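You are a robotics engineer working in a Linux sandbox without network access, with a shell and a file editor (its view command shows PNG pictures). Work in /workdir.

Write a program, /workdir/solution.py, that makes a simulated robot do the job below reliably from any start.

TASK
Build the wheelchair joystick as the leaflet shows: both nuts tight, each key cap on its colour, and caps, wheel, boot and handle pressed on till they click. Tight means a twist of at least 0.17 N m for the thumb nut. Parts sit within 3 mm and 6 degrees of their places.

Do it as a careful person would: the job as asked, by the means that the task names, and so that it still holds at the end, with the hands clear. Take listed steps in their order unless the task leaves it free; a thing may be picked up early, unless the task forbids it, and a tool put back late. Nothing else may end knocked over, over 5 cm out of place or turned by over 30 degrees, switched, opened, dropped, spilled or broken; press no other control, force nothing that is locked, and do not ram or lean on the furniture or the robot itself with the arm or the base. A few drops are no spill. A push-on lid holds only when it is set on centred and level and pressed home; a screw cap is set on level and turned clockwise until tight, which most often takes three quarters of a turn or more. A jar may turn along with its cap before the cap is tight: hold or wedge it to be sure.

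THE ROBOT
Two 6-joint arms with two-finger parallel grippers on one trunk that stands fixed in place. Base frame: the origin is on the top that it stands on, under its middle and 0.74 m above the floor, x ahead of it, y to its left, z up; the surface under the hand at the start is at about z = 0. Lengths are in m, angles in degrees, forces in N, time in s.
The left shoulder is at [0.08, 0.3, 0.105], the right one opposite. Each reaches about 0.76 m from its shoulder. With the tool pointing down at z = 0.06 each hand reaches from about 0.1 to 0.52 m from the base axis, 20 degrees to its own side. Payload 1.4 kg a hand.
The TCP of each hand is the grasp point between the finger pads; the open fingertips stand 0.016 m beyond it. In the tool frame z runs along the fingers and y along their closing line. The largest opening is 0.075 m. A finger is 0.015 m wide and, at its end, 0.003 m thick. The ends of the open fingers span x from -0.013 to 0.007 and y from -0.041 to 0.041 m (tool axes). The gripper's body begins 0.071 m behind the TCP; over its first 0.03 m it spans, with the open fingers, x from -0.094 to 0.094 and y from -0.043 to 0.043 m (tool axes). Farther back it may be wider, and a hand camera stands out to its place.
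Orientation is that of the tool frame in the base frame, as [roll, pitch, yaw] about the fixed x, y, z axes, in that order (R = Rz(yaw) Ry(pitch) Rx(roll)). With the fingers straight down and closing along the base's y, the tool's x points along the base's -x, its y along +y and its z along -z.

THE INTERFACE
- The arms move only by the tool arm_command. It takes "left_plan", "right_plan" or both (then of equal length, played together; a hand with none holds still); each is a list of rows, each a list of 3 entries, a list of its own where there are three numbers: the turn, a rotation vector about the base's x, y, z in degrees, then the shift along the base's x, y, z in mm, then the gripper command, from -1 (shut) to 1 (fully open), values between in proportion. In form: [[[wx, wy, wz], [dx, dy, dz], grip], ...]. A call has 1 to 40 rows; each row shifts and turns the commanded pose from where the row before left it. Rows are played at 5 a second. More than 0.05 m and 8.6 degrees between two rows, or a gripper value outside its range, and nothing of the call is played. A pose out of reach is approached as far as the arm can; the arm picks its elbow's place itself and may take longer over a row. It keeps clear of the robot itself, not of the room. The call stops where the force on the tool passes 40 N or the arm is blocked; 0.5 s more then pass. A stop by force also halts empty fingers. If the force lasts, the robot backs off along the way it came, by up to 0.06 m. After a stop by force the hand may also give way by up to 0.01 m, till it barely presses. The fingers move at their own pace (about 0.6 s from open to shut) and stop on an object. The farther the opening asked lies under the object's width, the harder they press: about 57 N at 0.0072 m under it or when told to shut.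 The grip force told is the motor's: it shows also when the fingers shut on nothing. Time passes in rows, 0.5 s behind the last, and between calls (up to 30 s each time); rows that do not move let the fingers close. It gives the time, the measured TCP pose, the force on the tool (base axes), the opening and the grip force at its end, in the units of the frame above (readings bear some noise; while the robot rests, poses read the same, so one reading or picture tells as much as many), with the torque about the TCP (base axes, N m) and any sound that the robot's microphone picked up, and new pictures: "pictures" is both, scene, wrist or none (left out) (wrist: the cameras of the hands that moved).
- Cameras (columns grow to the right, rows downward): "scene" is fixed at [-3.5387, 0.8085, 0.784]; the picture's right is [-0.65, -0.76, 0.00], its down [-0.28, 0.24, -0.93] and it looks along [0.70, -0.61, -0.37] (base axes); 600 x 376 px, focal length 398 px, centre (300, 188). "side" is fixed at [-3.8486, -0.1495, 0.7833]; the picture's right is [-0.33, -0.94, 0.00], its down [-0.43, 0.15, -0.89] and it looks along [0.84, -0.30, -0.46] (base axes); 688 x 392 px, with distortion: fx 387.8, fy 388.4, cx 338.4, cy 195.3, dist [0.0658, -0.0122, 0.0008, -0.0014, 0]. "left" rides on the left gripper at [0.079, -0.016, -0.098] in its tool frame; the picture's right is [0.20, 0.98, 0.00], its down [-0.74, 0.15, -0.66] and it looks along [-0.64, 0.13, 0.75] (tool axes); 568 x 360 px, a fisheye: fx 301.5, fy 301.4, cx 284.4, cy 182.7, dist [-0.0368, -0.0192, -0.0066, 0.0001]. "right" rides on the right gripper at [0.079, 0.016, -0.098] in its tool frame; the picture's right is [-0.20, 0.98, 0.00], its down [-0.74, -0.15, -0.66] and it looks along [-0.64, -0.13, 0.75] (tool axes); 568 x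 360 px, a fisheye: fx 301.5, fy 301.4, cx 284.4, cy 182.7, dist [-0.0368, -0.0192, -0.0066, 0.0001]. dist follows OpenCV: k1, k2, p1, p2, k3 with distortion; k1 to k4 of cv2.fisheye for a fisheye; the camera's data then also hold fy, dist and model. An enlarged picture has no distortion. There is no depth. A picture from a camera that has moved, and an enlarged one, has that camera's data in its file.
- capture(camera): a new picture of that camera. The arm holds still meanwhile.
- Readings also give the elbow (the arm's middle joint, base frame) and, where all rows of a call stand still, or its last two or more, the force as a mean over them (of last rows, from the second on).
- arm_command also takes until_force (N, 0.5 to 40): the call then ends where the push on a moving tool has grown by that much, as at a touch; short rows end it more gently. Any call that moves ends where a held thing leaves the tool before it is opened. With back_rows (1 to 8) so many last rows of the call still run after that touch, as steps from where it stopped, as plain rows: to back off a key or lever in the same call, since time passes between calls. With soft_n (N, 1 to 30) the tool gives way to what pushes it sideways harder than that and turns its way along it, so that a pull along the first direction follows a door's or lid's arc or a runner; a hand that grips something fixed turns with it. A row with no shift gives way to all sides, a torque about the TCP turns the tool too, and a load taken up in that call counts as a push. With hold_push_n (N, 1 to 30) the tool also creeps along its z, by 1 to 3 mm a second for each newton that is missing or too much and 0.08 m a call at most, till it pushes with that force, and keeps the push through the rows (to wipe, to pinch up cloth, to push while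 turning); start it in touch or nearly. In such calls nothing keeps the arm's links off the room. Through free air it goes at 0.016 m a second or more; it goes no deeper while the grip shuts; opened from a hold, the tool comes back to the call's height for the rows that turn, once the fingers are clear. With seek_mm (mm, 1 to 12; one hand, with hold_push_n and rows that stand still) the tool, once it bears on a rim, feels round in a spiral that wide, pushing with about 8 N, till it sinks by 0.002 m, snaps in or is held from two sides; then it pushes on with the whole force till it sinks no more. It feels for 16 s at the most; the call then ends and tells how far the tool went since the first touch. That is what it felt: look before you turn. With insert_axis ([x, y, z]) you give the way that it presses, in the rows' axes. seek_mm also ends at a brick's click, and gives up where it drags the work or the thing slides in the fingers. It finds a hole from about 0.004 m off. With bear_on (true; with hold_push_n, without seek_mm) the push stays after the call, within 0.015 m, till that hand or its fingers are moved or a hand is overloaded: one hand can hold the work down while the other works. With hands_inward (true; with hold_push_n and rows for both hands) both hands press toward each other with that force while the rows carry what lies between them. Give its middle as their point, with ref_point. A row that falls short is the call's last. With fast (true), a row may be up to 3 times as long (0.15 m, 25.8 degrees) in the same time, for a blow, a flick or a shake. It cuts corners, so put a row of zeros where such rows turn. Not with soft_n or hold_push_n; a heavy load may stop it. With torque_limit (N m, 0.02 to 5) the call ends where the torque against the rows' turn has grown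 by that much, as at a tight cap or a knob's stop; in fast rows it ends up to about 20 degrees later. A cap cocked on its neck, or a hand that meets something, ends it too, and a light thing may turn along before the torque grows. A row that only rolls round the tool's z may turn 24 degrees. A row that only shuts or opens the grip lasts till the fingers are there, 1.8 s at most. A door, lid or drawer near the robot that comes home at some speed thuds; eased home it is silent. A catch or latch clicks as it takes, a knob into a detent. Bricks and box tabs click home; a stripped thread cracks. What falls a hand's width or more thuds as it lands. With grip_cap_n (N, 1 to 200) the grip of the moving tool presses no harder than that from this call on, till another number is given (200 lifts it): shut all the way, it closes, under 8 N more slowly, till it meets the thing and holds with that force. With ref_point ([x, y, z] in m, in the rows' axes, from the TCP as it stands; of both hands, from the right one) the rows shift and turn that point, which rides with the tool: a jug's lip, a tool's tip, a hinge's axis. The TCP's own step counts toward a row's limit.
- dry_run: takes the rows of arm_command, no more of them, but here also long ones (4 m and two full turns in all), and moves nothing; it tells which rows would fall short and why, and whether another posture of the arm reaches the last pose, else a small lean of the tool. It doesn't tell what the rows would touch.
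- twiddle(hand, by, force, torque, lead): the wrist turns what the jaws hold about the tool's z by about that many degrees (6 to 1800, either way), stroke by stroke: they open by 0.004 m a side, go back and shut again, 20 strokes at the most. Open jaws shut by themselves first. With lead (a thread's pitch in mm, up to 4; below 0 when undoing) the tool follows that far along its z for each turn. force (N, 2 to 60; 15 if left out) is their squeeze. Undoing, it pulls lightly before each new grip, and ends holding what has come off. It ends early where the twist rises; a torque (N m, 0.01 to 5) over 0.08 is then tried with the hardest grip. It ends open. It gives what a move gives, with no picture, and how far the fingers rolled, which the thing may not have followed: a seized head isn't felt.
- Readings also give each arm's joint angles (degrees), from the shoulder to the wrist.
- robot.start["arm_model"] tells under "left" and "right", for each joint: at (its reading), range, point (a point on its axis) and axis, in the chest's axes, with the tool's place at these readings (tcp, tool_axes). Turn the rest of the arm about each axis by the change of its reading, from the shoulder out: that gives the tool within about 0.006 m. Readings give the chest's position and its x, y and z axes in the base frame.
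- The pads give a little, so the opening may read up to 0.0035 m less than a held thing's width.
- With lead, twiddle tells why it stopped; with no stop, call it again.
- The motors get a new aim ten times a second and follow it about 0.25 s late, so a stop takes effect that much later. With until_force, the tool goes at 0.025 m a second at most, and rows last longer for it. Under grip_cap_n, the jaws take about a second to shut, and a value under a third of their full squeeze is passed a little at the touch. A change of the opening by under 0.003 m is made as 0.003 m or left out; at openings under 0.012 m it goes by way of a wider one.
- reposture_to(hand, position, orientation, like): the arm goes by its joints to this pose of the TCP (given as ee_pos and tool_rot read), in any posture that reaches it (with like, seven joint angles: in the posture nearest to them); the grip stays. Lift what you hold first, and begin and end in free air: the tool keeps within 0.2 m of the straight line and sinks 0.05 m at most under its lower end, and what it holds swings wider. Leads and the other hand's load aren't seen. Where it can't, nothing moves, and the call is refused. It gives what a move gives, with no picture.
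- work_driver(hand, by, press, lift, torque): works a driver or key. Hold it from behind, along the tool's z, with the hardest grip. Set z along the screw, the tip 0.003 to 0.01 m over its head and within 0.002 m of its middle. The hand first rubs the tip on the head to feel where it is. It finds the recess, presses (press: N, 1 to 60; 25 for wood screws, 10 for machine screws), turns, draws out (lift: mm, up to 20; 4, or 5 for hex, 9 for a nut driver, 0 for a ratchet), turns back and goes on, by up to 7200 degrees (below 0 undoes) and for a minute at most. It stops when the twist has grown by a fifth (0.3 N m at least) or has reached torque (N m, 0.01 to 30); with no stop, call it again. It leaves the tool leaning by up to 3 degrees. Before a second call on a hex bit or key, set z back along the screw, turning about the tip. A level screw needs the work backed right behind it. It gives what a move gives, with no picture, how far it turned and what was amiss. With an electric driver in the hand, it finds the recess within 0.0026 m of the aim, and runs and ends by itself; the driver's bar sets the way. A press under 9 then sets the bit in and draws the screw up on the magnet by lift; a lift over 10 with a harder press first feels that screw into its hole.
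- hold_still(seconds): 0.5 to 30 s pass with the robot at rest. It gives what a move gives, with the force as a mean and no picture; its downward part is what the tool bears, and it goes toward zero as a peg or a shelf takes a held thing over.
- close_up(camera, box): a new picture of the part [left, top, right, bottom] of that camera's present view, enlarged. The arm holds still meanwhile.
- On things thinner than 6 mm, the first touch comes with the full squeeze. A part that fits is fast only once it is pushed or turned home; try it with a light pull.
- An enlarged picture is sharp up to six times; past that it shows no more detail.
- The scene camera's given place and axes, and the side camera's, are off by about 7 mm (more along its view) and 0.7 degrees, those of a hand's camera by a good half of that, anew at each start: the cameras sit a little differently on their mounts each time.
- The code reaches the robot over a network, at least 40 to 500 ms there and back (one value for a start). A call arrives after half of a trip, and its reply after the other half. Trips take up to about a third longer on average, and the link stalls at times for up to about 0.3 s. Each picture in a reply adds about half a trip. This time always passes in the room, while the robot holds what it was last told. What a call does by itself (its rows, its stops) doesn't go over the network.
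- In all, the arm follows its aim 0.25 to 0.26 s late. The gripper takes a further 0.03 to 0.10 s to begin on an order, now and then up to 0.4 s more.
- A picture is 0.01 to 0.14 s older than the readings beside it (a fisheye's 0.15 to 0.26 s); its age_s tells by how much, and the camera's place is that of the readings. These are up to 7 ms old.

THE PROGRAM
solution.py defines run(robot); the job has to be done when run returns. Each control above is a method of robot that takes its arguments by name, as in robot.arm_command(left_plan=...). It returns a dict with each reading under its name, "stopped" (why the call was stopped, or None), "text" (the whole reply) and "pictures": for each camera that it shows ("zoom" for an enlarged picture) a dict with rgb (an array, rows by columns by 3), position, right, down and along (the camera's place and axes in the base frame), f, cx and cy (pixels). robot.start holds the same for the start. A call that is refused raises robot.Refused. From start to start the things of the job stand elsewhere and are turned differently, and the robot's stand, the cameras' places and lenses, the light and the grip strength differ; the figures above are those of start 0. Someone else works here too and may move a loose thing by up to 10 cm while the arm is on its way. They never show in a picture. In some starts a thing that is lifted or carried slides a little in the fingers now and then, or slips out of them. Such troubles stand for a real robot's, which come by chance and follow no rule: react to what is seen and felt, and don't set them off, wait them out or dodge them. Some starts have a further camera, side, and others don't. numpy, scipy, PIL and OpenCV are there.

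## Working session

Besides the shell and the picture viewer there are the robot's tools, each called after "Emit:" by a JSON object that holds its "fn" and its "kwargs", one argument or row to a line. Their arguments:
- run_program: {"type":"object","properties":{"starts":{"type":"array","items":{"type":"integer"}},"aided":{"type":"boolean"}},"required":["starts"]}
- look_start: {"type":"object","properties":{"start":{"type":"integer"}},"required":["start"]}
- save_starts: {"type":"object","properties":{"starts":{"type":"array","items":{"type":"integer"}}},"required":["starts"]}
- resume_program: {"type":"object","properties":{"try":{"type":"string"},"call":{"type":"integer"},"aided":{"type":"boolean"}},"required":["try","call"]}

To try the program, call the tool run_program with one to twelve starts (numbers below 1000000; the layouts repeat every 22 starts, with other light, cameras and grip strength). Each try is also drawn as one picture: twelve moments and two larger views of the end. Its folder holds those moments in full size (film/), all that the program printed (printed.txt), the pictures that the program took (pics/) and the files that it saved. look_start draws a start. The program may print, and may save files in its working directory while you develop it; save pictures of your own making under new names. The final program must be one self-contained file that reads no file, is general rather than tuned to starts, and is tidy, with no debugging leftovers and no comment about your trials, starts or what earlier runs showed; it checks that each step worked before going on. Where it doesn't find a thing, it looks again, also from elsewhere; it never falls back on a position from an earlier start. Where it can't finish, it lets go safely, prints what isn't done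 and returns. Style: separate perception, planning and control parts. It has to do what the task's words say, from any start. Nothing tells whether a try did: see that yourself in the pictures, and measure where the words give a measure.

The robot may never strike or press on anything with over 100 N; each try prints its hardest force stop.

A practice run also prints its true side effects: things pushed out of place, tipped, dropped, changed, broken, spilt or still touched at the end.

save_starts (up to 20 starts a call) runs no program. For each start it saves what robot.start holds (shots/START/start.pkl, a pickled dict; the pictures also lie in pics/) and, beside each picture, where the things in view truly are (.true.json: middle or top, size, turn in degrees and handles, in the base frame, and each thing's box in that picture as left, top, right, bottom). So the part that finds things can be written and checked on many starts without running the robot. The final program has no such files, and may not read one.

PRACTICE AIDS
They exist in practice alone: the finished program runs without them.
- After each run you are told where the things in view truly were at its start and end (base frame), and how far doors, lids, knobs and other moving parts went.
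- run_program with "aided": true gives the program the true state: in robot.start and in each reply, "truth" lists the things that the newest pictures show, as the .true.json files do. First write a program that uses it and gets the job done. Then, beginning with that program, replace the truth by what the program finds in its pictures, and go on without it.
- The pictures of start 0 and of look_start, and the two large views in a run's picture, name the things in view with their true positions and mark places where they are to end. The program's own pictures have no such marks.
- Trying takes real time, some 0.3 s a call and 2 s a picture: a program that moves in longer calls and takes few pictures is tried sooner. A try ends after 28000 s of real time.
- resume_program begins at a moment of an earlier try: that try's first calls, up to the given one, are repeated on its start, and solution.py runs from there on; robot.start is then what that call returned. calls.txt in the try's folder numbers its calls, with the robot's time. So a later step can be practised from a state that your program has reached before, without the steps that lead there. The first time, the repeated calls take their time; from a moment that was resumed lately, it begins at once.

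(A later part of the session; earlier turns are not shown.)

```bash
cd /workdir && cat src/f_planning.py src/f_planning2.py
```

```text
# ======================================================================================================================
# Planning: where a hand can be, and how it gets there
# ======================================================================================================================

TRAVEL_HEIGHT = 0.15
CARRY_HEIGHTS = (0.05, 0.08, 0.11)
LIMB_RADIUS = 0.045

# A detour has legs at either end of a way. Each leg swings the arm by an angle, and may fold it into a stance.
FOLDS = ((0.22, 0.15, 5), (0.16, 0.21, 22), (0.14, 0.3, 50))
DIRECT = [([], [])]
FOLDED = DIRECT + [([leg], [leg]) for leg in itertools.product((0, 25, -25), FOLDS[:2])]
WINDING = [([(out, None), (out, fold)], [(back, None), (back, fold)])
           for out, back, fold in itertools.product((0, -35, 35), (0, -35, 35), (None, *FOLDS))]


def stance(arm, bearing, radius, height, lean=0.0, sway=0.0, roll=0.0):
    """A tool pose round an arm's base. The bearing counts toward the other arm, the roll away from it."""
    inward = -np.sign(arm.linkage.base[1])
    return (flat_pose(*arm.linkage.base[:2], bearing * inward, height) @ shift(radius) @ about("y", -lean)
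            @ about("x", sway) @ DOWN @ about("z", roll * inward))


def reach(arm, tool, margin=2.0):
    """The motor angles for a tool pose, or None if a joint would come near its end or the elbow near straight.

    The straighter the elbow, the less the wrist can bend down.
    """
    angles = arm.calibration.motor_angles(tool)
    if angles is None or angles[2] < arm.linkage.crank + (7 + 3 * margin) * DEG:
        return None
    if angles[3] + arm.calibration.values[3] > 0.3 * angles[2] + (69.5 - margin / 2) * DEG:
        return None
    low, high = arm.linkage.limits.T
    return angles if np.all((angles > low + margin * DEG) & (angles < high - margin * DEG)) else None


def straight(arm, start, end):
    """Motor angles along a straight line of the tool, or None if any of it is out of reach."""
    step = step_between(start, end)
    count = int(max(np.linalg.norm(step[3:]) / (12 * MM), np.linalg.norm(step[:3]) / (4 * DEG))) + 1
    path = [reach(arm, nudge(start, step * k / count), 0.0) for k in range(1, count + 1)]
    return None if any(angles is None for angles in path) else path


def least_gap(points, obstacles):
    middle = points.mean(0)
    size = np.linalg.norm(points - middle, axis=1).max()
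    least = 0.05
    for pieces, frame in obstacles:
        local, centre = apply(inverse(frame), points), apply(inverse(frame), middle)
        for piece in pieces:
            if np.linalg.norm(centre - piece.centre) - piece.radius - size < least:
                near = local[np.linalg.norm(local - piece.centre, axis=1) < piece.radius + least]
                if len(near):
                    least = min(least, piece.gap(near).min())
    return least


def gaps(world, arm, angles, points, ignore=()):
    """How far the arm, and these points that ride with its tool, are from the parts, the fixtures and the walls."""
    tool, joints, axes = arm.linkage.joints(angles + arm.calibration.error(angles))
    tool, joints = arm.calibration.foot @ tool, apply(arm.calibration.foot, joints)
    points = apply(tool, points)
    links = np.r_[np.linspace(joints[2], joints[3], 6),
                  [joints[4], joints[4] + 0.06 * axes[4], apply(tool, (-0.044, 0, -0.125))]]
    limbs = min(piece.gap(apply(inverse(frame), links)).min() for (piece,), frame in world.fixtures
                if piece is not world.pedestals[arm.name][0][0])
    return (least_gap(points, world.obstacles(arm, ignore)),
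            min(least_gap(points, world.fixtures), limbs - LIMB_RADIUS),
            min(world.wall_gap(points), world.wall_gap(links[3:]) - LIMB_RADIUS))


def clearance(world, arm, angles, points, ignore=()):
    return min(gaps(world, arm, angles, points, ignore))


def raised(arm, tool, height=TRAVEL_HEIGHT):
    """The highest pose straight above the tool's that the arm reaches, up to a height."""
    best = tool
    for rise in np.arange(0.01, height - tool[2, 3] + 0.005, 0.01):
        if reach(arm, shift(z=rise) @ tool) is None:
            break
        best = shift(z=rise) @ tool
    return best


def way_out(world, arm, margin):
    """Motor angles that take a hand which stands right by the leaflet along the sheet, away from its middle."""
    points = arm.outline_points()
    for (wedge,), frame in world.leaflet:
        side = np.sign(apply(inverse(frame), arm.aimed[:3, 3])[0] - wedge.centre[0])
        for length in np.arange(0, 0.25, 0.02):
            goal = pose(frame[:3, 0] * side * length) @ arm.aimed
            if least_gap(apply(goal, points), world.leaflet) > margin:
                return straight(arm, arm.aimed, goal) if length else None
    return None


def ways_over(arm, goal, height, detours):
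    """Paths of motor angles up to a height, across and down to a goal, each with the part that goes across."""
    top, over = raised(arm, arm.aimed, height), raised(arm, goal, height)
    up, down = straight(arm, arm.aimed, top) or [arm.aim_angles], straight(arm, over, goal)
    first, last = up[-1], reach(arm, over, 0.5)
    if down is None or last is None:
        return

    def via(end, swing, fold):
        return np.r_[end[0] + swing * DEG, (arm.linkage.angles(stance(arm, 0, *fold)) if fold else end)[1:5], end[5]]

    for outward, inward in detours:
        way = [first, *(via(first, *leg) for leg in outward), *(via(last, *leg) for leg in inward[::-1]), last]
        across = [angles for a, b in zip(way, way[1:])
                  for angles in np.linspace(a, b, 2 + int(np.abs(b - a).max() / (4 * DEG)))]
        yield up + across + down, across


def routes(world, arm, goal, margin):
    """Paths of motor angles that take the tool to a goal, the better ones first. A load is carried low if it can be."""
    points = arm.outline_points()
    low = CARRY_HEIGHTS if arm.held and not any(thing.lost for thing in world.things) else ()
    for height, detours in [*((height, DIRECT) for height in low), (TRAVEL_HEIGHT, FOLDED), (TRAVEL_HEIGHT, WINDING)]:
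        tight = []
        for path, across in ways_over(arm, goal, height, detours):
            room = np.array([(*gaps(world, arm, angles, points),
                              apply(arm.calibration.true_tool(angles), points)[:, 2].min() - 10 * MM)
                             for angles in across])
            if room.min() >= margin:
                yield path
            elif height == TRAVEL_HEIGHT and np.all(room.min(0) > np.minimum(1 * MM, room[0] - 2 * MM)):
                tight.append((np.minimum(room.min(1), margin).mean() + room.min(), path))
        yield from (path for _, path in sorted(tight, key=lambda entry: -entry[0]))


def turning(arm, start, axis, degrees, drop=0.0, step=6.0):
    """Motor angles that turn the tool clockwise about an upright axis and sink it, as far as the arm reaches."""
    poses = (pose(axis - (0, 0, drop * share)) @ about("z", -degrees * share) @ pose(-axis) @ start
             for share in np.linspace(0, 1, 2 + int(abs(degrees) / step)))
    path = list(itertools.takewhile(lambda angles: angles is not None, (reach(arm, tool, 0.0) for tool in poses)))
    if len(path) < 2:
        raise Setback("a turn of the hand is out of reach")
    return path


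HOVER = 16 * MM
BLOCKED = 2.0  # What counts against a grasp in which the fingers were once held up. Twice rules it out.
UPRIGHT = [(yaw, 0) for yaw in ANY_YAW]
LEANING = [(yaw, lean) for lean in (12, 22, 32, 40, 47, -15, -27, -33, -37, -42) for yaw in ANY_YAW]
SLACK = 18  # A fallen part that is let go so many degrees short of its quarter turn drops the rest of the way.


class Grasp:
    """A way for an arm to take a thing: the tool's pose in the thing's frame, and the fingers' opening."""

    def __init__(self, arm, kind, grip, yaw, lean, spare=22 * MM):
        self.arm, self.grip, self.yaw, self.lean = arm, grip, yaw, lean
        self.tool = grip.tool(yaw, lean)
        self.opening = min(grip.width + spare, OPEN)
        self.rise = HOVER + (0.0 if grip.astride else kind.high[2] - grip.tips[2])

    def righted(self, kind):
        """The same grasp of a tipped part, in the frame of the part once it has been turned back."""
        result, slack = copy.copy(self), pose(PADS) @ about("y", SLACK * kind.fallen) @ pose(-PADS)
        result.tool = inverse(about("z", self.yaw) @ kind.rest) @ self.tool @ slack
        return result


def righting_ways(kind):
    """The ways to take a tipped part from which the hand can turn it back, by leaning over the other way."""
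    return [(yaw, lean) for lean in (-33, -39, -27) for yaw in ((0,) if kind.period else ANY_YAW)]


def above(tool, rise):
    """The pose from which the hand comes down to a tool pose; a leaning hand comes in part along its fingers."""
    way = unit((0, 0, 1) - tool[:3, 2])
    return pose(way * rise / way[2]) @ tool


def table_gap(tool, opening):
    """How high over the table the hand is, its fingertips aside."""
    points = hand_points(opening)
    return apply(tool, points[points[:, 2] < -20 * MM])[:, 2].min()


def hand_room(world, grasp, tool, ignore):
    """The least clearance of a hand that comes down to a pose; negative if it cannot get there."""
    heights = (0, grasp.rise / 3, grasp.rise, grasp.rise + 8 * MM)
    stages = [reach(grasp.arm, above(tool, height)) for height in heights]
    if any(angles is None for angles in stages):
        return -1.0
    points, room = hand_points(grasp.opening), table_gap(tool, grasp.opening)
    for angles in stages[:3]:
        if room > 0:
            room = min(room, clearance(world, grasp.arm, angles, points, ignore))
    return room


def grasp_cost(world, thing, grasp, frame):
    """What speaks against taking a thing, or setting it down, in this way at a place; infinite if it cannot be done."""
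    tool = frame @ grasp.tool
    room = hand_room(world, grasp, tool, world.group(thing))
    if room < 2.5 * MM:
        return np.inf
    angles = reach(grasp.arm, tool)
    stretch = max(1 - (angles[2] - grasp.arm.linkage.crank) / (35 * DEG), 0)
    doubt = sum(cost for failed, tried, cost in world.failed_grasps
                if failed.arm is grasp.arm and failed.opening <= grasp.opening
                and distance(tried, tool) < 6 * MM and np.abs(tried - tool).max() < 0.15)
    return (3 * max(1 - room / (14 * MM), 0) ** 2 + abs(grasp.lean) / 25 + (angles[5] / (130 * DEG)) ** 2
            + 2 * stretch + (doubt if doubt <= BLOCKED else np.inf))


def grasps_for(world, thing, arms, ways):
    """The possible grasps of a thing where it stands, from (yaw, lean) pairs, each with its cost, the best first."""
    rated, kind = [], thing.kind
    for arm, (rank, grip), (yaw, lean) in itertools.product(arms, enumerate(kind.grips), ways):
        for spare, penalty in ((22 * MM, 0), (12 * MM, 0.7)) if yaw in grip.yaws else ():
            grasp = Grasp(arm, kind, grip, yaw, lean, spare)
            cost = grasp_cost(world, thing, grasp, thing.pose)
            rated.append((cost + penalty + 0.3 * rank + 1.5 * grip.astride + abs(grip.roll) / 12, grasp))
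            if cost < 1 + abs(lean) / 25:
                break
    return sorted((entry for entry in rated if entry[0] < np.inf), key=lambda entry: entry[0])


BENCH_BEARINGS = range(-75, 40, 3)
ELBOW_ROOM = 0.16


def around(arm, bearing, radius, yaw=0.0):
    """A level pose on the table round an arm's base, turned by a yaw from pointing straight away from it."""
    return flat_pose(*arm.linkage.base[:2], bearing) @ flat_pose(radius, 0, yaw)


def polar(arm, frame):
    """A pose's bearing and radius round an arm's base, and its yaw from pointing straight away from it."""
    x, y = frame[:2, 3] - arm.linkage.base[:2]
    bearing = np.arctan2(y, x) / DEG
    return bearing, np.hypot(x, y), wrap(yaw_of(frame) - bearing)


def seating_ways(kind, yaw):
    """The ways to take a part from which it can be seated with the hand at a yaw in its frame."""
    return [way for way in UPRIGHT if not kind.period or (way[0] - yaw) % kind.period == 0]


def aligned(hold, step):
    """The hold of a part that repeats as it turns, renamed so that the hand has the step's yaw in the part's frame."""
    off = yaw_of(inverse(hold) @ DOWN) - step.yaw
    return hold @ about("z", off - (wrap(off, step.kind.period) if step.kind.period else 0))


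def is_bench(world, frame):
    """Whether the right arm can do every step with the case at this place."""
    arm = world.arms[0]
    _, radius, yaw = polar(arm, frame)
    if not 0.255 < radius < 0.325 or abs(yaw) > 27:
        return False
    works = [(x * MM, 0.064, roll) for x in STUDS for roll in (-80, -40, 0, 40, 80)] + [(0.03, 0.132, 0)]
    for x, height, roll in works:
        angles = reach(arm, levelled(frame) @ flat_pose(x, 0, roll, height - frame[2, 3]) @ DOWN, 1.0)
        if angles is None or clearance(world, arm, angles, hand_points(0.04), world.things) < 12 * MM:
            return False
    return True


def room_round(room_at, kind, frame):
    return room_at(apply(frame, kind.skin[::2])).min()


def benches(world):
    """Places at which to build, each with what speaks against it, the best first.

    A part by the arm's base is taken with the hand leaning outward, so the bench should not stand before it.
    """
    arm, room_at, rated = world.arms[0], world.free_space(world.built), []
    close = [bearing for bearing, radius, _ in (polar(arm, thing.pose) for thing in world.loose) if radius < 0.14]
    for bearing, radius, yaw in itertools.product(BENCH_BEARINGS, (0.265, 0.277, 0.29, 0.305), (0, -10, 10, -20, 20)):
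        frame = around(arm, bearing, radius, yaw)
        room = room_round(room_at, CASE, frame)
        if room > 16 * MM:
            cost = 6 * max(1 - room / (65 * MM), 0) ** 2 + (yaw / 25) ** 2 + max(bearing - 10, 0) / 40
            cost += sum(4 * max(1 - abs(other - bearing) / 45, 0) for other in close)
            rated.append((cost + abs(radius - 0.29) * 8, frame))
    return sorted(rated, key=lambda entry: entry[0])


def spots(world, arm, thing, kind):
    """Free places within an arm's easy reach, each with what speaks against it, the best first."""
    room_at, rated = world.free_space(world.group(thing)), []
    for bearing, radius in itertools.product(range(-100, 100, 4), np.arange(0.22, 0.41, 0.02)):
        place = around(arm, bearing, radius)
        if room_at(place[:3, 3]) < 25 * MM:
            continue
        for yaw in range(-180, 180, 20 if kind.long else 30):
            frame = place @ about("z", yaw)
            room = room_round(room_at, kind, frame)
            if room > (13 if kind.long else 16) * MM:
                cost = 4 * max(1 - room / (55 * MM), 0) ** 2 + ((radius - 0.3) / 0.09) ** 2
                cost += 0.7 * distance(frame, thing.pose) + ((yaw / 70) ** 2 if kind in (CASE, COVER, BOARD) else 0)
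                rated.append((cost, frame))
    return sorted(rated, key=lambda entry: entry[0])


class Station:
    """Where a thing may be put: the kind that it stands as there, rated places, and a test that a place must pass."""

    def __init__(self, kind, places, test=None):
        self.kind, self.places = kind, places
        self.passes = functools.lru_cache(maxsize=None)(lambda index: test is None or test(places[index][1]))

    def best_place(self, world, thing, grasp):
        """The best place at which the thing can be set down in a grasp, with its cost."""
        best, tried = (np.inf, None), 0
        for index, (cost, frame) in enumerate(self.places):
            if cost >= best[0] or tried > (25 if best[1] is not None else 150):
                break
            angles = reach(grasp.arm, frame @ grasp.tool, 5.0)
            if angles is not None and cost + (angles[5] / (130 * DEG)) ** 2 < best[0] and self.passes(index):
                tried += 1
                best = min(best, (cost + grasp_cost(world, thing, grasp, frame), frame), key=lambda entry: entry[0])
        return best

    def transfers(self, world, thing):
        """Ways to take the thing with either arm and set it down here: grasp, grasp as set down, and place."""
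        for ways in (UPRIGHT, LEANING) if self.kind is thing.kind else (righting_ways(thing.kind),):
            options = []
            for arm in world.arms:
                for cost, grasp in grasps_for(world, thing, [arm], ways)[:12]:
                    if sum(option[1].arm is arm for option in options) < 3:
                        setting = grasp if self.kind is thing.kind else grasp.righted(thing.kind)
                        total, frame = self.best_place(world, thing, setting)
                        options += [(cost + total, grasp, setting, frame)] * (frame is not None)
            yield from (option[1:] for option in sorted(options, key=lambda option: option[0]))


def offers(world, thing, grasps, frame):
    """Whether one of these grasps would work well with the thing at a place."""
    return any(grasp_cost(world, thing, grasp, frame) < 2.0 for grasp in grasps)


def stations(world, thing, ways):
    """Where to move a thing so that the right hand can take it in one of these ways; the case goes on to a bench.

    Each station lies a stage farther from that goal than the one before; they end at the stage that it has reached.
    """
    right, kind = world.arms[0], thing.kind
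    if kind is CASE:
        yield Station(CASE, benches(world), functools.partial(is_bench, world))
    wanted = [(right, standing, ways if standing is kind.upright else righting_ways(standing))
              for standing in dict.fromkeys((kind.before, kind))]
    for stage, (arm, standing, how) in enumerate(wanted + [(arm, kind, UPRIGHT) for arm in world.arms]):
        grasps = [Grasp(arm, standing, standing.grips[0], yaw, lean) for yaw, lean in how
                  if yaw in standing.grips[0].yaws]
        test = functools.partial(offers, world, thing, grasps)
        if (stage or kind is CASE) and test(thing.pose):
            return
        yield Station(standing, spots(world, arm, thing, standing), test)


def clearings(world, thing, ways):
    """What keeps a thing from being moved on: parts, each with a station at which it is out of the way."""
    def far_from(places, *frames):
        return [entry for entry in places if all(distance(entry[1], frame) > ELBOW_ROOM for frame in frames)]

    empty, case = world.with_only(thing), world.part(CASE)
    plans = (plan for station in stations(empty, thing, ways) for plan in station.transfers(empty, thing))
    for grasp, setting, place in itertools.islice(plans, 3):
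        for other in (other for other in world.loose if other is not thing):
            pair = world.with_only(thing, other)
            if (grasp_cost(pair, thing, grasp, thing.pose) + grasp_cost(pair, thing, setting, place) == np.inf
                    or room_round(pair.free_space(world.group(thing)), thing.kind, place) < 18 * MM):
                for arm in world.arms:
                    yield other, Station(other.kind, far_from(spots(world, arm, other, other.kind), thing.pose, place))
    if thing is not case and distance(case.pose, thing.pose) < 2 * ELBOW_ROOM:
        yield case, Station(CASE, far_from(benches(world), case.pose, thing.pose), functools.partial(is_bench, world))
```

```bash
cd /workdir && cat src/h_handling.py
```

```text
# ======================================================================================================================
# Control: looking round, taking things and setting them down
# ======================================================================================================================

VIEWS = [(0.29, 0.135, 8, 0, 80), (0.16, 0.22, 25, 15, 0), (0.17, 0.14, 5, 0, 35),
         (0.28, 0.135, 8, 0, -80), (0.16, 0.22, 25, -15, 0), (0.17, 0.14, 5, 0, -35)]
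FAR_VIEWS = [(0.42, 0.115, 15, 0, 40), (0.37, 0.115, 0, 0, -80), (0.46, 0.12, 28, 0, 85), (0.42, 0.115, 15, 0, -95)]
FAR_BEARINGS = np.linspace(10, 80, 8)
INNER_BEARINGS = np.linspace(0, 100, 11)
OUTER_BEARINGS = {"right": np.linspace(-15, -90, 6), "left": (-15, -30, -45)}
MARGIN = 15 * MM


class Hands:
    """Both arms at work on the table."""

    def __init__(self, robot):
        self.right, self.left = self.arms = Arm(robot, "right"), Arm(robot, "left")
        self.world = World(self.arms)

    def travel(self, arm, goal, margin=MARGIN):
        path = next(filter(arm.can_follow, itertools.islice(routes(self.world, arm, goal, margin), 12)), None)
        if path is None:
            raise Setback("there is no free way for the hand")
        if arm.follow(path, 0.6 if arm.held else 1.0):
            reached = np.abs(np.array(path) - arm.angles).max(1).argmin()
            arm.follow(path[reached::-1][:5], 0.5)
            raise Setback("the hand was stopped on its way")

    def free_stances(self, arm, stances, margin):
        for goal in stances:
            angles = reach(arm, goal)
            if angles is not None and clearance(self.world, arm, angles, arm.outline_points()) >= margin:
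                yield goal

    def park(self, arm):
        if not arm.parked:
            stances = [stance(arm, bearing, 0.15, 0.16, 10) for bearing in (-25, -15, -5, 5, 15)]
            self.travel(arm, next(self.free_stances(arm, stances, MARGIN), stances[-1]))
            arm.parked = True

    def make_way_for(self, arm):
        self.park(self.left if arm is self.right else self.right)

    def look_round(self, arm, bearings, views=VIEWS, margin=MARGIN):
        """Pictures from many postures along a ring round the arm's base."""
        pictures = []
        for bearing, (radius, *rest) in zip(bearings, itertools.cycle(views)):
            stances = [stance(arm, bearing, radius - shorter, *rest) for shorter in (0, 0.04, 0.08, 0.14)]
            for goal in itertools.islice(self.free_stances(arm, stances, margin), 1):
                with contextlib.suppress(Setback):
                    self.travel(arm, goal, margin)
                    pictures.append(arm.snap())
        return pictures

    def calibrate_arms(self):
        """Each arm looks over the middle first, and swings outward only as far as it has seen the table go."""
        world, pictures = self.world, []
        self.right.slide(stance(self.right, 0, 0.25, 0.14, 5), 0.6)
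        for arm, margin in ((self.right, MARGIN), (self.left, 40 * MM)):
            escape = way_out(world, arm, margin)
            if escape:
                arm.follow(escape, 0.5)
            own = self.look_round(arm, INNER_BEARINGS, VIEWS, margin)
            learn_hand(arm.calibration, own)
            pictures += own
            world.leaflet = find_leaflet(calibrate(pictures))
            self.park(arm)
        world.learn_table(Chart(pictures, world.fixtures))
        for arm in self.arms:
            pictures += self.look_round(arm, OUTER_BEARINGS[arm.name])
            self.park(arm)
        return pictures

    def survey(self):
        """Calibrates both arms and finds the leaflet, the parts and the bare table."""
        world, pictures = self.world, self.calibrate_arms()
        world.leaflet = find_leaflet(calibrate(pictures))
        missing = self.find_parts(PARTS, pictures, SURE)
        self.refine(pictures)
        for arm in self.arms:
            pictures += self.look_round(arm, FAR_BEARINGS, FAR_VIEWS)
            self.park(arm)
        self.refine(pictures)
        known = len(world.things)
        missing = self.find_parts(missing, pictures, LIKELY)
        for thing in world.things[known:]:
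            rest_on_table(thing, pictures, world.bodies(thing))
        world.learn_table(Chart(pictures, world.fixtures))
        world.things += [Thing(kind, shift(0.3), lost=True) for kind in missing]
        log("found", [(thing.kind.name, thing.pose[:3, 3] / MM, thing.lost) for thing in world.things])  # DEBUG

    def find_parts(self, kinds, pictures, least):
        """Notes the parts that the pictures show. Gives the kinds that they do not."""
        world, missing = self.world, []
        chart = Chart(pictures, world.fixtures + world.bodies())
        for kind in kinds:
            thing = find(chart, [way for way in RESTING[kind] if not way.fallen], world.things, least)
            if thing:
                world.things.append(thing)
            else:
                missing.append(kind)
        return missing

    def refine(self, pictures):
        """Calibrates again with the parts as marks of known height, and fits the parts anew."""
        world, before = self.world, [picture.camera for picture in pictures]
        world.leaflet = find_leaflet(calibrate(pictures, anchors_of(world.things, pictures)))
        for thing in world.things:
            for view in best_views(pictures, thing.pose, thing.kind, 1):
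                thing.pose = view.camera @ inverse(before[pictures.index(view)]) @ thing.pose
            rest_on_table(thing, pictures, world.bodies(thing))

    def look_near(self, arm, frame):
        """Pictures of the table round a place."""
        self.make_way_for(arm)
        arm.opening = arm.opening if arm.held else OPEN
        bearing = np.clip(-np.sign(arm.linkage.base[1]) * polar(arm, frame)[0], -80, 85)
        return self.look_round(arm, bearing + np.array([20, 5, 10, -20, -5, -10]))

    def review(self, pictures):
        """Checks that the loose things in these pictures are still where they were."""
        held = [arm.held for arm in self.arms]
        for thing in self.world.loose:
            if thing not in held and len(best_views(pictures, thing.pose, thing.kind, 3)) == 3:
                fit = verify(pictures, thing.kind, thing.pose, self.world.bodies(thing))
                log("   review", thing.kind.name, step_between(thing.pose, fit.pose) / U, fit.support, fit.weakest)  # DEBUG
                thing.lost = not fit.good(0.35) or distance(fit.pose, thing.pose) > 4 * MM

    def views_for(self, thing):
        """More and more pictures: first round where a thing was, then all over the table with both cameras."""
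        yield []
        nearer = min(self.arms, key=lambda arm: polar(arm, thing.pose)[1] - (0.1 if arm is self.right else 0))
        yield self.look_near(nearer, thing.pose)
        for arm in self.arms:
            self.make_way_for(arm)
            yield self.look_round(arm, [*INNER_BEARINGS, *OUTER_BEARINGS[arm.name]])
            yield self.look_round(arm, FAR_BEARINGS, FAR_VIEWS)

    def search(self, thing, pictures):
        """Looks for a lost thing, beginning with the given pictures."""
        world, group = self.world, self.world.group(thing)
        kinds = [merged(group)] if len(group) > 1 else RESTING[thing.kind.upright]
        held = [arm.held for arm in self.arms]
        known = [other for other in world.built + world.loose if other not in group + held]
        bodies = [other.body for other in known]
        for more, least in zip(self.views_for(thing), np.linspace(SURE, LIKELY, 6)):
            pictures += more
            found = find(Chart(pictures, world.fixtures + bodies), kinds, known, least) if pictures else None
            if found:
                rest_on_table(found, pictures, bodies)
                world.move(thing, found.pose)
                thing.kind, thing.lost, thing.strayed = thing.kind if thing.built else found.kind, False, True
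                log("FOUND", thing.kind.name, thing.pose[:3, 3] / MM, yaw_of(thing.pose))  # DEBUG
                return
        raise Setback(f"the {thing.kind.upright.name} is nowhere to be seen")

    def measure(self, arm, thing, picture=None):
        """Where a thing stands by the hand's camera. If it is not there, it is lost, with all that is built on it."""
        picture = picture or arm.snap(apply(thing.pose, thing.kind.box))
        if thing.strayed and not thing.built:
            self.check_way_up(thing, picture)
        first, (shape, own) = self.world.group(thing)[0], self.world.sight(thing)
        fit = follow_up(picture, shape, shift(z=-first.pose[2, 3]) @ thing.pose, self.world.bodies(*own, arm.held))
        log("   look", thing.kind.name, step_between(thing.pose, fit.pose) / U, fit.support, fit.weakest, fit.length / MM, "z", fit.pose[2, 3] / MM); show(picture, shape.pieces, fit)  # DEBUG
        if not fit.good():
            first.lost = True
            raise Setback(f"the {thing.kind.name} is not where it was")
        return fit.pose

    def check_way_up(self, thing, picture):
        """A part may have tumbled as it got away, and from afar one way up looks much like another."""
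        other = other_way_up(picture, thing, self.world.bodies(thing))
        if other:
            thing.kind, thing.pose = other.kind, other.pose
            raise Setback(f"it is seen as the {other.kind.name} from close by")

    def look_at(self, arm, thing, picture=None):
        self.world.move(thing, self.measure(arm, thing, picture))

    def check_hold(self, arm, picture=None, lifted=True):
        """Measures how the held part sits in the fingers. Tells whether it could."""
        picture, shape = picture or arm.snap(apply(arm.load, arm.held.kind.box)), self.world.sight(arm.held)[0]
        fit = refit_in_hand(picture, shape, arm.hold, self.world.bodies(*self.world.group(arm.held)), lifted)
        if fit.good(0.35):
            arm.hold = fit.pose
            picture.load = shape.pieces, arm.hold
        return fit.good(0.35)

    def close_on(self, thing, grasp):
        """Brings the open fingers, which are close by, round a thing and shuts them."""
        arm, goal = grasp.arm, levelled(thing.pose) @ grasp.tool
        if arm.settle(goal, 1.0 * MM) > 3 * MM:
            self.world.failed_grasps.append((grasp, goal, BLOCKED))
            raise Setback(f"something keeps the fingers from the {thing.kind.name}")
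        height = arm.tool[2, 3]
        arm.shut(grasp.grip.force)
        if not 0.55 * grasp.grip.width < arm.width < grasp.grip.width + 3 * MM:
            arm.open(grasp.opening)
            raise Setback(f"the fingers did not close on the {thing.kind.name}")
        if arm.tool[2, 3] > height + 0.5 * MM:  # The arm has crept up, and may have lifted the thing.
            arm.slide(shift(z=height - arm.tool[2, 3] - 3 * MM) @ arm.aimed, 0.15)
        planned, found = inverse(grasp.tool), inverse(arm.tool) @ levelled(thing.pose)
        arm.held, arm.hold = thing, nudge(planned, step_between(planned, found) * (0, 1, 0, 1, 0, 1))

    def approach(self, thing, grasp):
        """Takes the open hand to just over a thing."""
        self.make_way_for(grasp.arm)
        grasp.arm.opening = grasp.opening
        self.travel(grasp.arm, above(levelled(thing.pose) @ grasp.tool, grasp.rise))

    def descend(self, thing, grasp):
        for rise in (grasp.rise - 8 * MM, 7 * MM):
            grasp.arm.guide(above(levelled(thing.pose) @ grasp.tool, rise))

    def take(self, thing, grasp):
        log("TAKE", thing.kind.name, thing.pose[:3, 3] / MM, grasp.arm.name, grasp.yaw, grasp.lean, grasp.opening / MM)  # DEBUG
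        self.approach(thing, grasp)
        self.look_at(grasp.arm, thing)
        self.descend(thing, grasp)
        self.close_on(thing, grasp)
        self.check_hold(grasp.arm, lifted=False)
        grasp.arm.lift(28 * MM)

    def put(self, grasp, place):
        """Sets the held thing down on the table: level if the hand can make up for how it sits, else just gently."""
        arm, thing = grasp.arm, grasp.arm.held
        log("PUT", thing.kind.name, place[:3, 3] / MM, yaw_of(place))  # DEBUG
        lowest = apply(place @ grasp.tool @ arm.hold, thing.kind.corners)[:, 2].min()
        try:
            self.travel(arm, shift(z=25 * MM - lowest) @ place @ grasp.tool)
        except Setback:
            self.world.failed_grasps.append((grasp, place @ grasp.tool, BLOCKED))
            raise
        seen = self.check_hold(arm)
        goal = place @ inverse(arm.hold)
        if seen and table_gap(goal, arm.width) > 0 and list(self.free_stances(arm, [shift(z=3 * MM) @ goal], -2 * MM)):
            arm.settle(shift(z=4.5 * MM) @ goal, 3 * MM, 3 * MM)
        arm.lower()
        log("   down", arm.headroom / MM)  # DEBUG
        if seen and arm.headroom > 5 * MM:
            raise Setback(f"something lies under the {thing.kind.name}")
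        self.world.move(thing, flat_pose(*arm.load[:2, 3], yaw_of(arm.load)))
        arm.open(grasp.opening)
        arm.lift(grasp.rise)
        self.look_at(arm, thing)

    def carry(self, thing, station):
        """Moves a thing to a station. Tells whether it could."""
        for grasp, setting, place in station.transfers(self.world, thing):
            if self.can_take(thing, grasp):
                self.take(thing, grasp)
                if station.kind is not thing.kind:
                    thing.kind, grasp.arm.hold = station.kind, grasp.arm.hold @ about("z", grasp.yaw) @ thing.kind.rest
                self.put(setting, place)
                return True
        return False

    def can_take(self, thing, grasp):
        """Whether there is a way into a grasp that the robot itself finds clear."""
        self.make_way_for(grasp.arm)
        tool, arm = levelled(thing.pose) @ grasp.tool, grasp.arm
        arm.opening = grasp.opening
        descent = straight(arm, above(tool, grasp.rise), tool)
        ways = itertools.islice(routes(self.world, arm, above(tool, grasp.rise), MARGIN), 3)
        if descent and any(arm.can_follow(path + descent) for path in ways):
            return True
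        self.world.failed_grasps.append((grasp, tool, np.inf))
        return False

    def advance(self, thing, ways):
        """Makes one move toward the right hand's being able to take a thing in one of these ways."""
        refused = None
        while refused != len(self.world.failed_grasps):
            refused = len(self.world.failed_grasps)
            moves = itertools.chain(((thing, station) for station in stations(self.world, thing, ways)),
                                    clearings(self.world, thing, ways))
            if any(self.carry(*move) for move in moves):
                return
        raise Setback(f"the {thing.kind.upright.name} cannot be brought within reach")

    def set_aside(self, arm):
        """Puts down whatever the hand holds, at a free place close by."""
        thing = arm.held
        thing.pose = thing.pose if thing.built else levelled(arm.load)
        station = Station(thing.kind, spots(self.world, arm, thing, thing.kind))
        grasp = Grasp(arm, thing.kind, thing.kind.grips[0], 0, 0)
        for grasp.tool in (inverse(arm.hold), levelled(inverse(arm.hold) @ DOWN) @ DOWN):
            place = station.best_place(self.world, thing, grasp)[1]
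            if place is not None:
                return self.put(grasp, place)
        raise Setback(f"there is no room for the {thing.kind.name}")

    def back_off(self):
        """Lifts the hands from where they were at work. A part that is in its seat stays there."""
        for arm in (arm for arm in self.arms if not arm.parked):
            if arm.opening == 0 and (not arm.held or arm.held.built and arm.held.kind is not CASE):
                arm.open(arm.width + 10 * MM)
            arm.lift(0.06)

    def recover(self, look):
        """Finds what is lost and puts down what is held; after a setback it first looks where it happened."""
        pictures = []
        if look:
            self.back_off()
            arm = self.right if self.left.parked else self.left
            pictures = self.look_near(arm, arm.tool)
            self.review(pictures)
        for thing in (thing for thing in self.world.things if thing.lost):
            self.search(thing, pictures)
        for arm in (arm for arm in self.arms if arm.held):
            self.set_aside(arm)
```

```bash
cd /workdir && cat src/i_job.py; ls runs/047_start68/state_* runs/048_start57/state_*
```

```text
# ======================================================================================================================
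# The job
# ======================================================================================================================

TRIES, MOVES = 10, 8
PROBES = 1.2 * MM * np.array([(0, 0), (0, 1), (0, -1), (1, 0), (-1, 0), (1, 1), (-1, 1), (-1, -1), (1, -1),
                              (0, -2), (0, 2), (2, 0), (-2, 0)])
PRESSES = (12, 20, 27, 33)
PITCH, SWING = 1 * MM, 100
RUNNING_PUSH, TIGHTENING_PUSH = 12, 17
SLANT = 0.15  # The push on a nut slants toward the middle of the case, which would tip under a push on its end.
SNUG_TWIST, LEAST_TWIST, FULL_TWIST = 0.15, 0.24, 0.30


class Job(Hands):
    """The steps of the leaflet. The right hand does them; the left one brings what lies on its side."""

    def __init__(self, robot):
        super().__init__(robot)
        self.seated = {}
        self.done = []  # DEBUG

    def persist(self, step):
        for attempt in range(TRIES):
            try:
                self.recover(look=attempt > 0)
                self.place_case()
                self.do(step)
                return
            except (Setback, self.right.robot.Refused) as setback:
                print(f"Setback with the {step.kind.name}: {setback}.")
                log("SETBACK", setback)  # DEBUG
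        raise Setback(f"the {step.kind.name} could not be fitted")

    def place_case(self):
        """Sees to it that the case stands where the right arm can do every step."""
        case = self.world.part(CASE)
        for _ in range(MOVES):
            if is_bench(self.world, case.pose):
                return
            self.advance(case, seating_ways(CASE, 0))
        raise Setback("the case cannot be brought to a place to build at")

    def fetch(self, step):
        """Gets a step's part into the right hand, in a grasp with which it can be seated."""
        world, arm, kind, ways = self.world, self.right, step.kind, seating_ways(step.kind, step.yaw)
        for _ in range(MOVES):
            things = [thing for thing in world.loose if thing.kind.upright is kind]
            direct = [(cost, grasp, thing) for thing in things if thing.kind is kind
                      for cost, grasp in grasps_for(world, thing, [arm], ways)[:4] if not grasp.grip.astride]
            for _, grasp, thing in sorted(direct, key=lambda entry: entry[0]):
                if self.can_take(thing, grasp):
                    self.take(thing, grasp)
                    arm.hold = aligned(arm.hold, step)
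                    return thing
            self.advance(min(things, key=lambda thing: polar(arm, thing.pose)[1]), ways)
        raise Setback(f"the {kind.name} cannot be brought within reach")

    def do(self, step):
        log("STEP", step.kind.name)  # DEBUG
        arm, thing = self.right, self.seated.get(step)
        if thing is None or not thing.built:
            if step.kind.long:
                self.sight_host(step)
            thing = self.seated[step] = self.fetch(step)
            self.seat(step)
        else:
            self.return_to_seat(step)
        if step.fastening and not thing.fast:
            (self.screw if step.fastening == "screw" else self.press)(step)
            thing.fast = True
        if arm.held:
            arm.open(max(arm.width, step.kind.grips[0].width) + 10 * MM)
            arm.lift(step.kind.high[2] - step.kind.grips[0].tips[2] + 14 * MM)
        self.confirm(step)

    def come_beside(self, step, hold):
        """Takes the hand over a seat, and so far to one side that a held part does not hide it."""
        seat = levelled(self.world.part(step.host).pose @ step.seat)
        goals = [seat @ shift(0, side * step.aside, step.clear + 6 * MM) @ inverse(hold) for side in (-1, 1)]
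        self.travel(self.right, next(self.free_stances(self.right, goals, MARGIN), goals[1]))

    def sight_host(self, step):
        """Measures the host before a part is fetched that hides it. The hand comes the same way, for its backlash."""
        arm, host, tool = self.right, self.world.part(step.host), step.kind.grips[0].tool(step.yaw)
        self.make_way_for(arm)
        arm.opening = OPEN
        self.come_beside(step, inverse(tool) @ shift(z=-8 * MM))
        arm.slide(levelled(host.pose @ step.seat) @ shift(z=step.clear + 14 * MM) @ tool)
        self.look_at(arm, host, arm.snap())

    def seat(self, step):
        """Lines the held part up with its seat by sight, and lowers it there."""
        world, arm, host = self.world, self.right, self.world.part(step.host)
        seat = step.seat

        def over(height, x=0.0, y=0.0):
            return levelled(host.pose @ seat) @ shift(x, y, height) @ inverse(arm.hold)

        self.come_beside(step, arm.hold)
        self.check_hold(arm)
        if tilt_of(inverse(arm.hold) @ DOWN) > 12:
            raise Setback(f"the {step.kind.name} has turned in the fingers")
        seen = self.measure(arm, host, arm.snap())
        if not step.kind.long or distance(seen, host.pose) > 3 * MM or abs(yaw_of(inverse(seen) @ host.pose)) > 1:
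            world.move(host, seen)
        if step.spigot:
            owner, pieces = step.spigot
            seat = inverse(host.pose) @ find_spigot(arm.snap(apply(host.pose @ seat, pieces[0].points)), pieces,
                                                    host.pose @ seat, world.bodies(world.part(owner), arm.held))
        arm.settle(over(step.clear + 5 * MM), 1.5 * MM, 2.5 * MM)
        arm.settle(over(step.mouth + 4 * MM), 1.0 * MM, 2 * MM)
        picture = arm.snap()
        self.check_hold(arm, picture)
        if not step.kind.long:
            self.look_at(arm, host, picture)
        arm.sounds = ""
        for probe in PROBES @ about("z", step.yaw)[:2, :2].T:
            arm.settle(over(step.mouth + 3 * MM, *probe), 0.45 * MM, 2 * MM)
            if self.sink(step, (host.pose @ seat)[2, 3]):
                arm.held.pose, arm.held.built = levelled(host.pose @ seat) @ shift(z=step.rest), True
                return
            arm.slide(shift(z=over(step.mouth + 4 * MM)[2, 3] - arm.aimed[2, 3]) @ arm.aimed)
        arm.slide(shift(z=step.clear - step.mouth + 3 * MM) @ arm.aimed)
        raise Setback(f"the {step.kind.name} does not go into its seat")

    def sink(self, step, level):
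        """Lowers the held part by stages. Where it sticks it is pushed lightly, and more firmly once it has entered.

        Tells whether it got to where it rests.
        """
        arm = self.right
        stages = np.linspace(step.mouth + 3 * MM, step.rest - 0.5 * MM, 2 + int((step.mouth - step.rest) / (7 * MM)))
        for height in level + stages[1:]:
            arm.slide(shift(z=height - arm.load[2, 3]) @ arm.aimed, 0.15)
            log("   sunk to", (arm.load[2, 3] - level) / MM, "of", (height - level) / MM)  # DEBUG
            posture = arm.aim_angles
            for force in (4, 9):
                entered = arm.load[2, 3] < level + step.mouth - 3 * MM
                if (arm.load[2, 3] > height + 1.5 * MM and (entered or force == 4)
                        or force == 4 and height == level + stages[-1]):
                    arm.push(posture, force)
                    arm.push(posture, 0)
                    log("   felt", force, (arm.load[2, 3] - level) / MM)  # DEBUG
            if arm.load[2, 3] > max(height + 2.4 * MM, level + step.home) and "snap" not in arm.sounds:
                return False
        return True

    def look_at_seated(self, step, spread):
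        """Measures the host and the part in its seat. Tells how far the part is from where it belongs."""
        arm, host, thing = self.right, self.world.part(step.host), self.seated[step]
        picture = arm.snap()
        if not thing.kind.long:
            self.look_at(arm, host, picture)
        fit = refit(picture, thing.kind, thing.pose, self.world.bodies(thing), spread)
        log("   seated", thing.kind.name, step_between(host.pose @ step.seat, fit.pose) / U, fit.support, fit.weakest); show(picture, thing.kind.pieces, fit)  # DEBUG
        if not fit.good(0.4):
            if not thing.fast:
                thing.lose(thing.pose)
            raise Setback(f"the {thing.kind.name} is not in its seat")
        return fit.pose

    def seat_grasp(self, step, yaw):
        grip = copy.copy(step.kind.grips[0])
        grip.force = FULL_GRIP
        return Grasp(self.right, step.kind, grip, yaw, 0, 11 * MM)

    def return_to_seat(self, step):
        """Goes back to a part that is in its seat, and grips it anew if it is not yet fast."""
        thing, grasp = self.seated[step], self.seat_grasp(step, step.yaw)
        self.approach(thing, grasp)
        if step.fastening and not thing.fast:
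            thing.pose = self.look_at_seated(step, (0.2, 0.2, 0.01, 1, 1, 1))
            self.descend(thing, grasp)
            self.close_on(thing, grasp)

    def press(self, step):
        """Pushes the held part down, harder by stages, till it has clicked."""
        arm = self.right
        arm.shut()
        posture = arm.angles
        for force in PRESSES:
            if arm.push(posture, force) or "snap" in arm.sounds:
                break
        arm.push(posture, 0)
        if "snap" not in arm.sounds:
            raise Setback(f"the {step.kind.name} did not click")

    def screw(self, step):
        """Runs the held nut down stroke by stroke till it is snug, then tightens it."""
        arm, nut, snug = self.right, self.seated[step], False
        slant = SLANT * unit((self.world.part(CASE).pose - nut.pose)[:3, 3] * (1, 1, 0))
        for _ in range(30):
            if snug and self.tighten(slant):
                return
            snug = not snug and self.stroke(step, slant)
            self.swing_back(step, 30 if snug else SWING)
            nut.pose = levelled(self.look_at_seated(step, (0.2, 0.2, 0.01, 1.5, 1.5, 0.1)))
            self.close_on(nut, self.seat_grasp(step, self.hand_yaw(nut) - 3))
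        raise Setback("the nut does not get tight")

    def swing_back(self, step, yaw):
        """Lets go of the nut and turns the hand back, its fingertips kept off the cover."""
        arm, nut, grasp = self.right, self.seated[step], self.seat_grasp(step, 0)
        arm.open(grasp.opening)
        rise = max((nut.pose @ grasp.tool)[2, 3] - arm.tool[2, 3], 0)
        arm.follow(turning(arm, shift(z=rise) @ arm.aimed, nut.pose[:3, 3], self.hand_yaw(nut) - yaw))

    def hand_yaw(self, thing):
        return yaw_of(inverse(thing.pose) @ self.right.tool @ DOWN)

    def stroke(self, step, slant):
        """Turns the nut as far as the wrist goes, pressing down to keep the case still. Tells whether it got snug."""
        arm, nut = self.right, self.seated[step]
        start = self.hand_yaw(nut)
        path = turning(arm, arm.poised, arm.load[:3, 3], start + SWING, PITCH * (start + SWING) / 360)
        arm.push(path[0], RUNNING_PUSH, 1, slant)
        snug = arm.twist(path[1:], SNUG_TWIST)
        arm.ease(path)
        height = nut.pose[2, 3] - (self.world.part(step.host).pose @ step.seat)[2, 3]
        nut.pose = shift(z=-min(PITCH * (start - self.hand_yaw(nut)) / 360, height)) @ nut.pose
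        log("   stroke", start, self.hand_yaw(nut), "height", height / MM, snug)  # DEBUG
        return bool(snug)

    def tighten(self, slant):
        """Turns the nut by small steps under a firm push while reading the twist. Tells whether it got tight."""
        arm, twists = self.right, [0.0, 0.0]
        path = turning(arm, arm.poised, arm.load[:3, 3], 50, step=4)
        for angles in path:
            stopped = arm.push(angles, TIGHTENING_PUSH, 3, slant)
            twists.append(float(arm.read("wrist_torque")[2]))
            if stopped or twists[-1] >= FULL_TWIST or LEAST_TWIST <= twists[-1] < twists[-3] + 0.015:
                break
        arm.ease(path)
        log("   twists", np.array(twists[2:]))  # DEBUG
        return min(twists[-2:]) >= LEAST_TWIST or twists[-1] >= FULL_TWIST

    def confirm(self, step):
        """Checks in a picture that the part sits in its place."""
        host, thing = self.world.part(step.host), self.seated[step]
        thing.pose = host.pose @ step.seat @ pose(rotation=(inverse(host.pose) @ thing.pose)[:3, :3])
        found = self.look_at_seated(step, (0.5, 0.5, 2, 2, 2, 0.3 if step.fastening else 1.5))
        if np.linalg.norm(found[:3, 3] - thing.pose[:3, 3]) > 2.8 * MM:
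            raise Setback(f"the {thing.kind.name} is not quite home")

    def let_go(self, arm):
        if arm.held:
            arm.lower()
            arm.open(OPEN)
            arm.lift(0.06)

    def leave(self):
        """Puts down anything that is still held and takes both hands clear, each as far as it can be done."""
        for thing in self.world.things:
            thing.lost = False
        actions = [self.back_off, functools.partial(self.recover, look=False)]
        actions += [functools.partial(action, arm) for arm in self.arms for action in (self.let_go, self.park)]
        for action in actions:
            try:
                action()
            except Exception as trouble:
                print(f"While taking the hands clear: {trouble}.")


def run(robot):
    job, left = Job(robot), list(STEPS)
    try:
        job.survey()
        while left:
            job.persist(left[0])
            left.pop(0)
    except Exception as trouble:  # Whatever it is, the hands still have to let go.
        print(f"Stopped: {trouble}. Not done: {', '.join(step.kind.name for step in left)}.")
    job.leave()
    if not left:
        print("The joystick is built.")
runs/047_start68/state_134.pkl
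runs/047_start68/state_204.pkl
runs/047_start68/state_262.pkl
runs/047_start68/state_302.pkl
runs/047_start68/state_449.pkl
runs/047_start68/state_590.pkl
runs/048_start57/state_584.pkl
```

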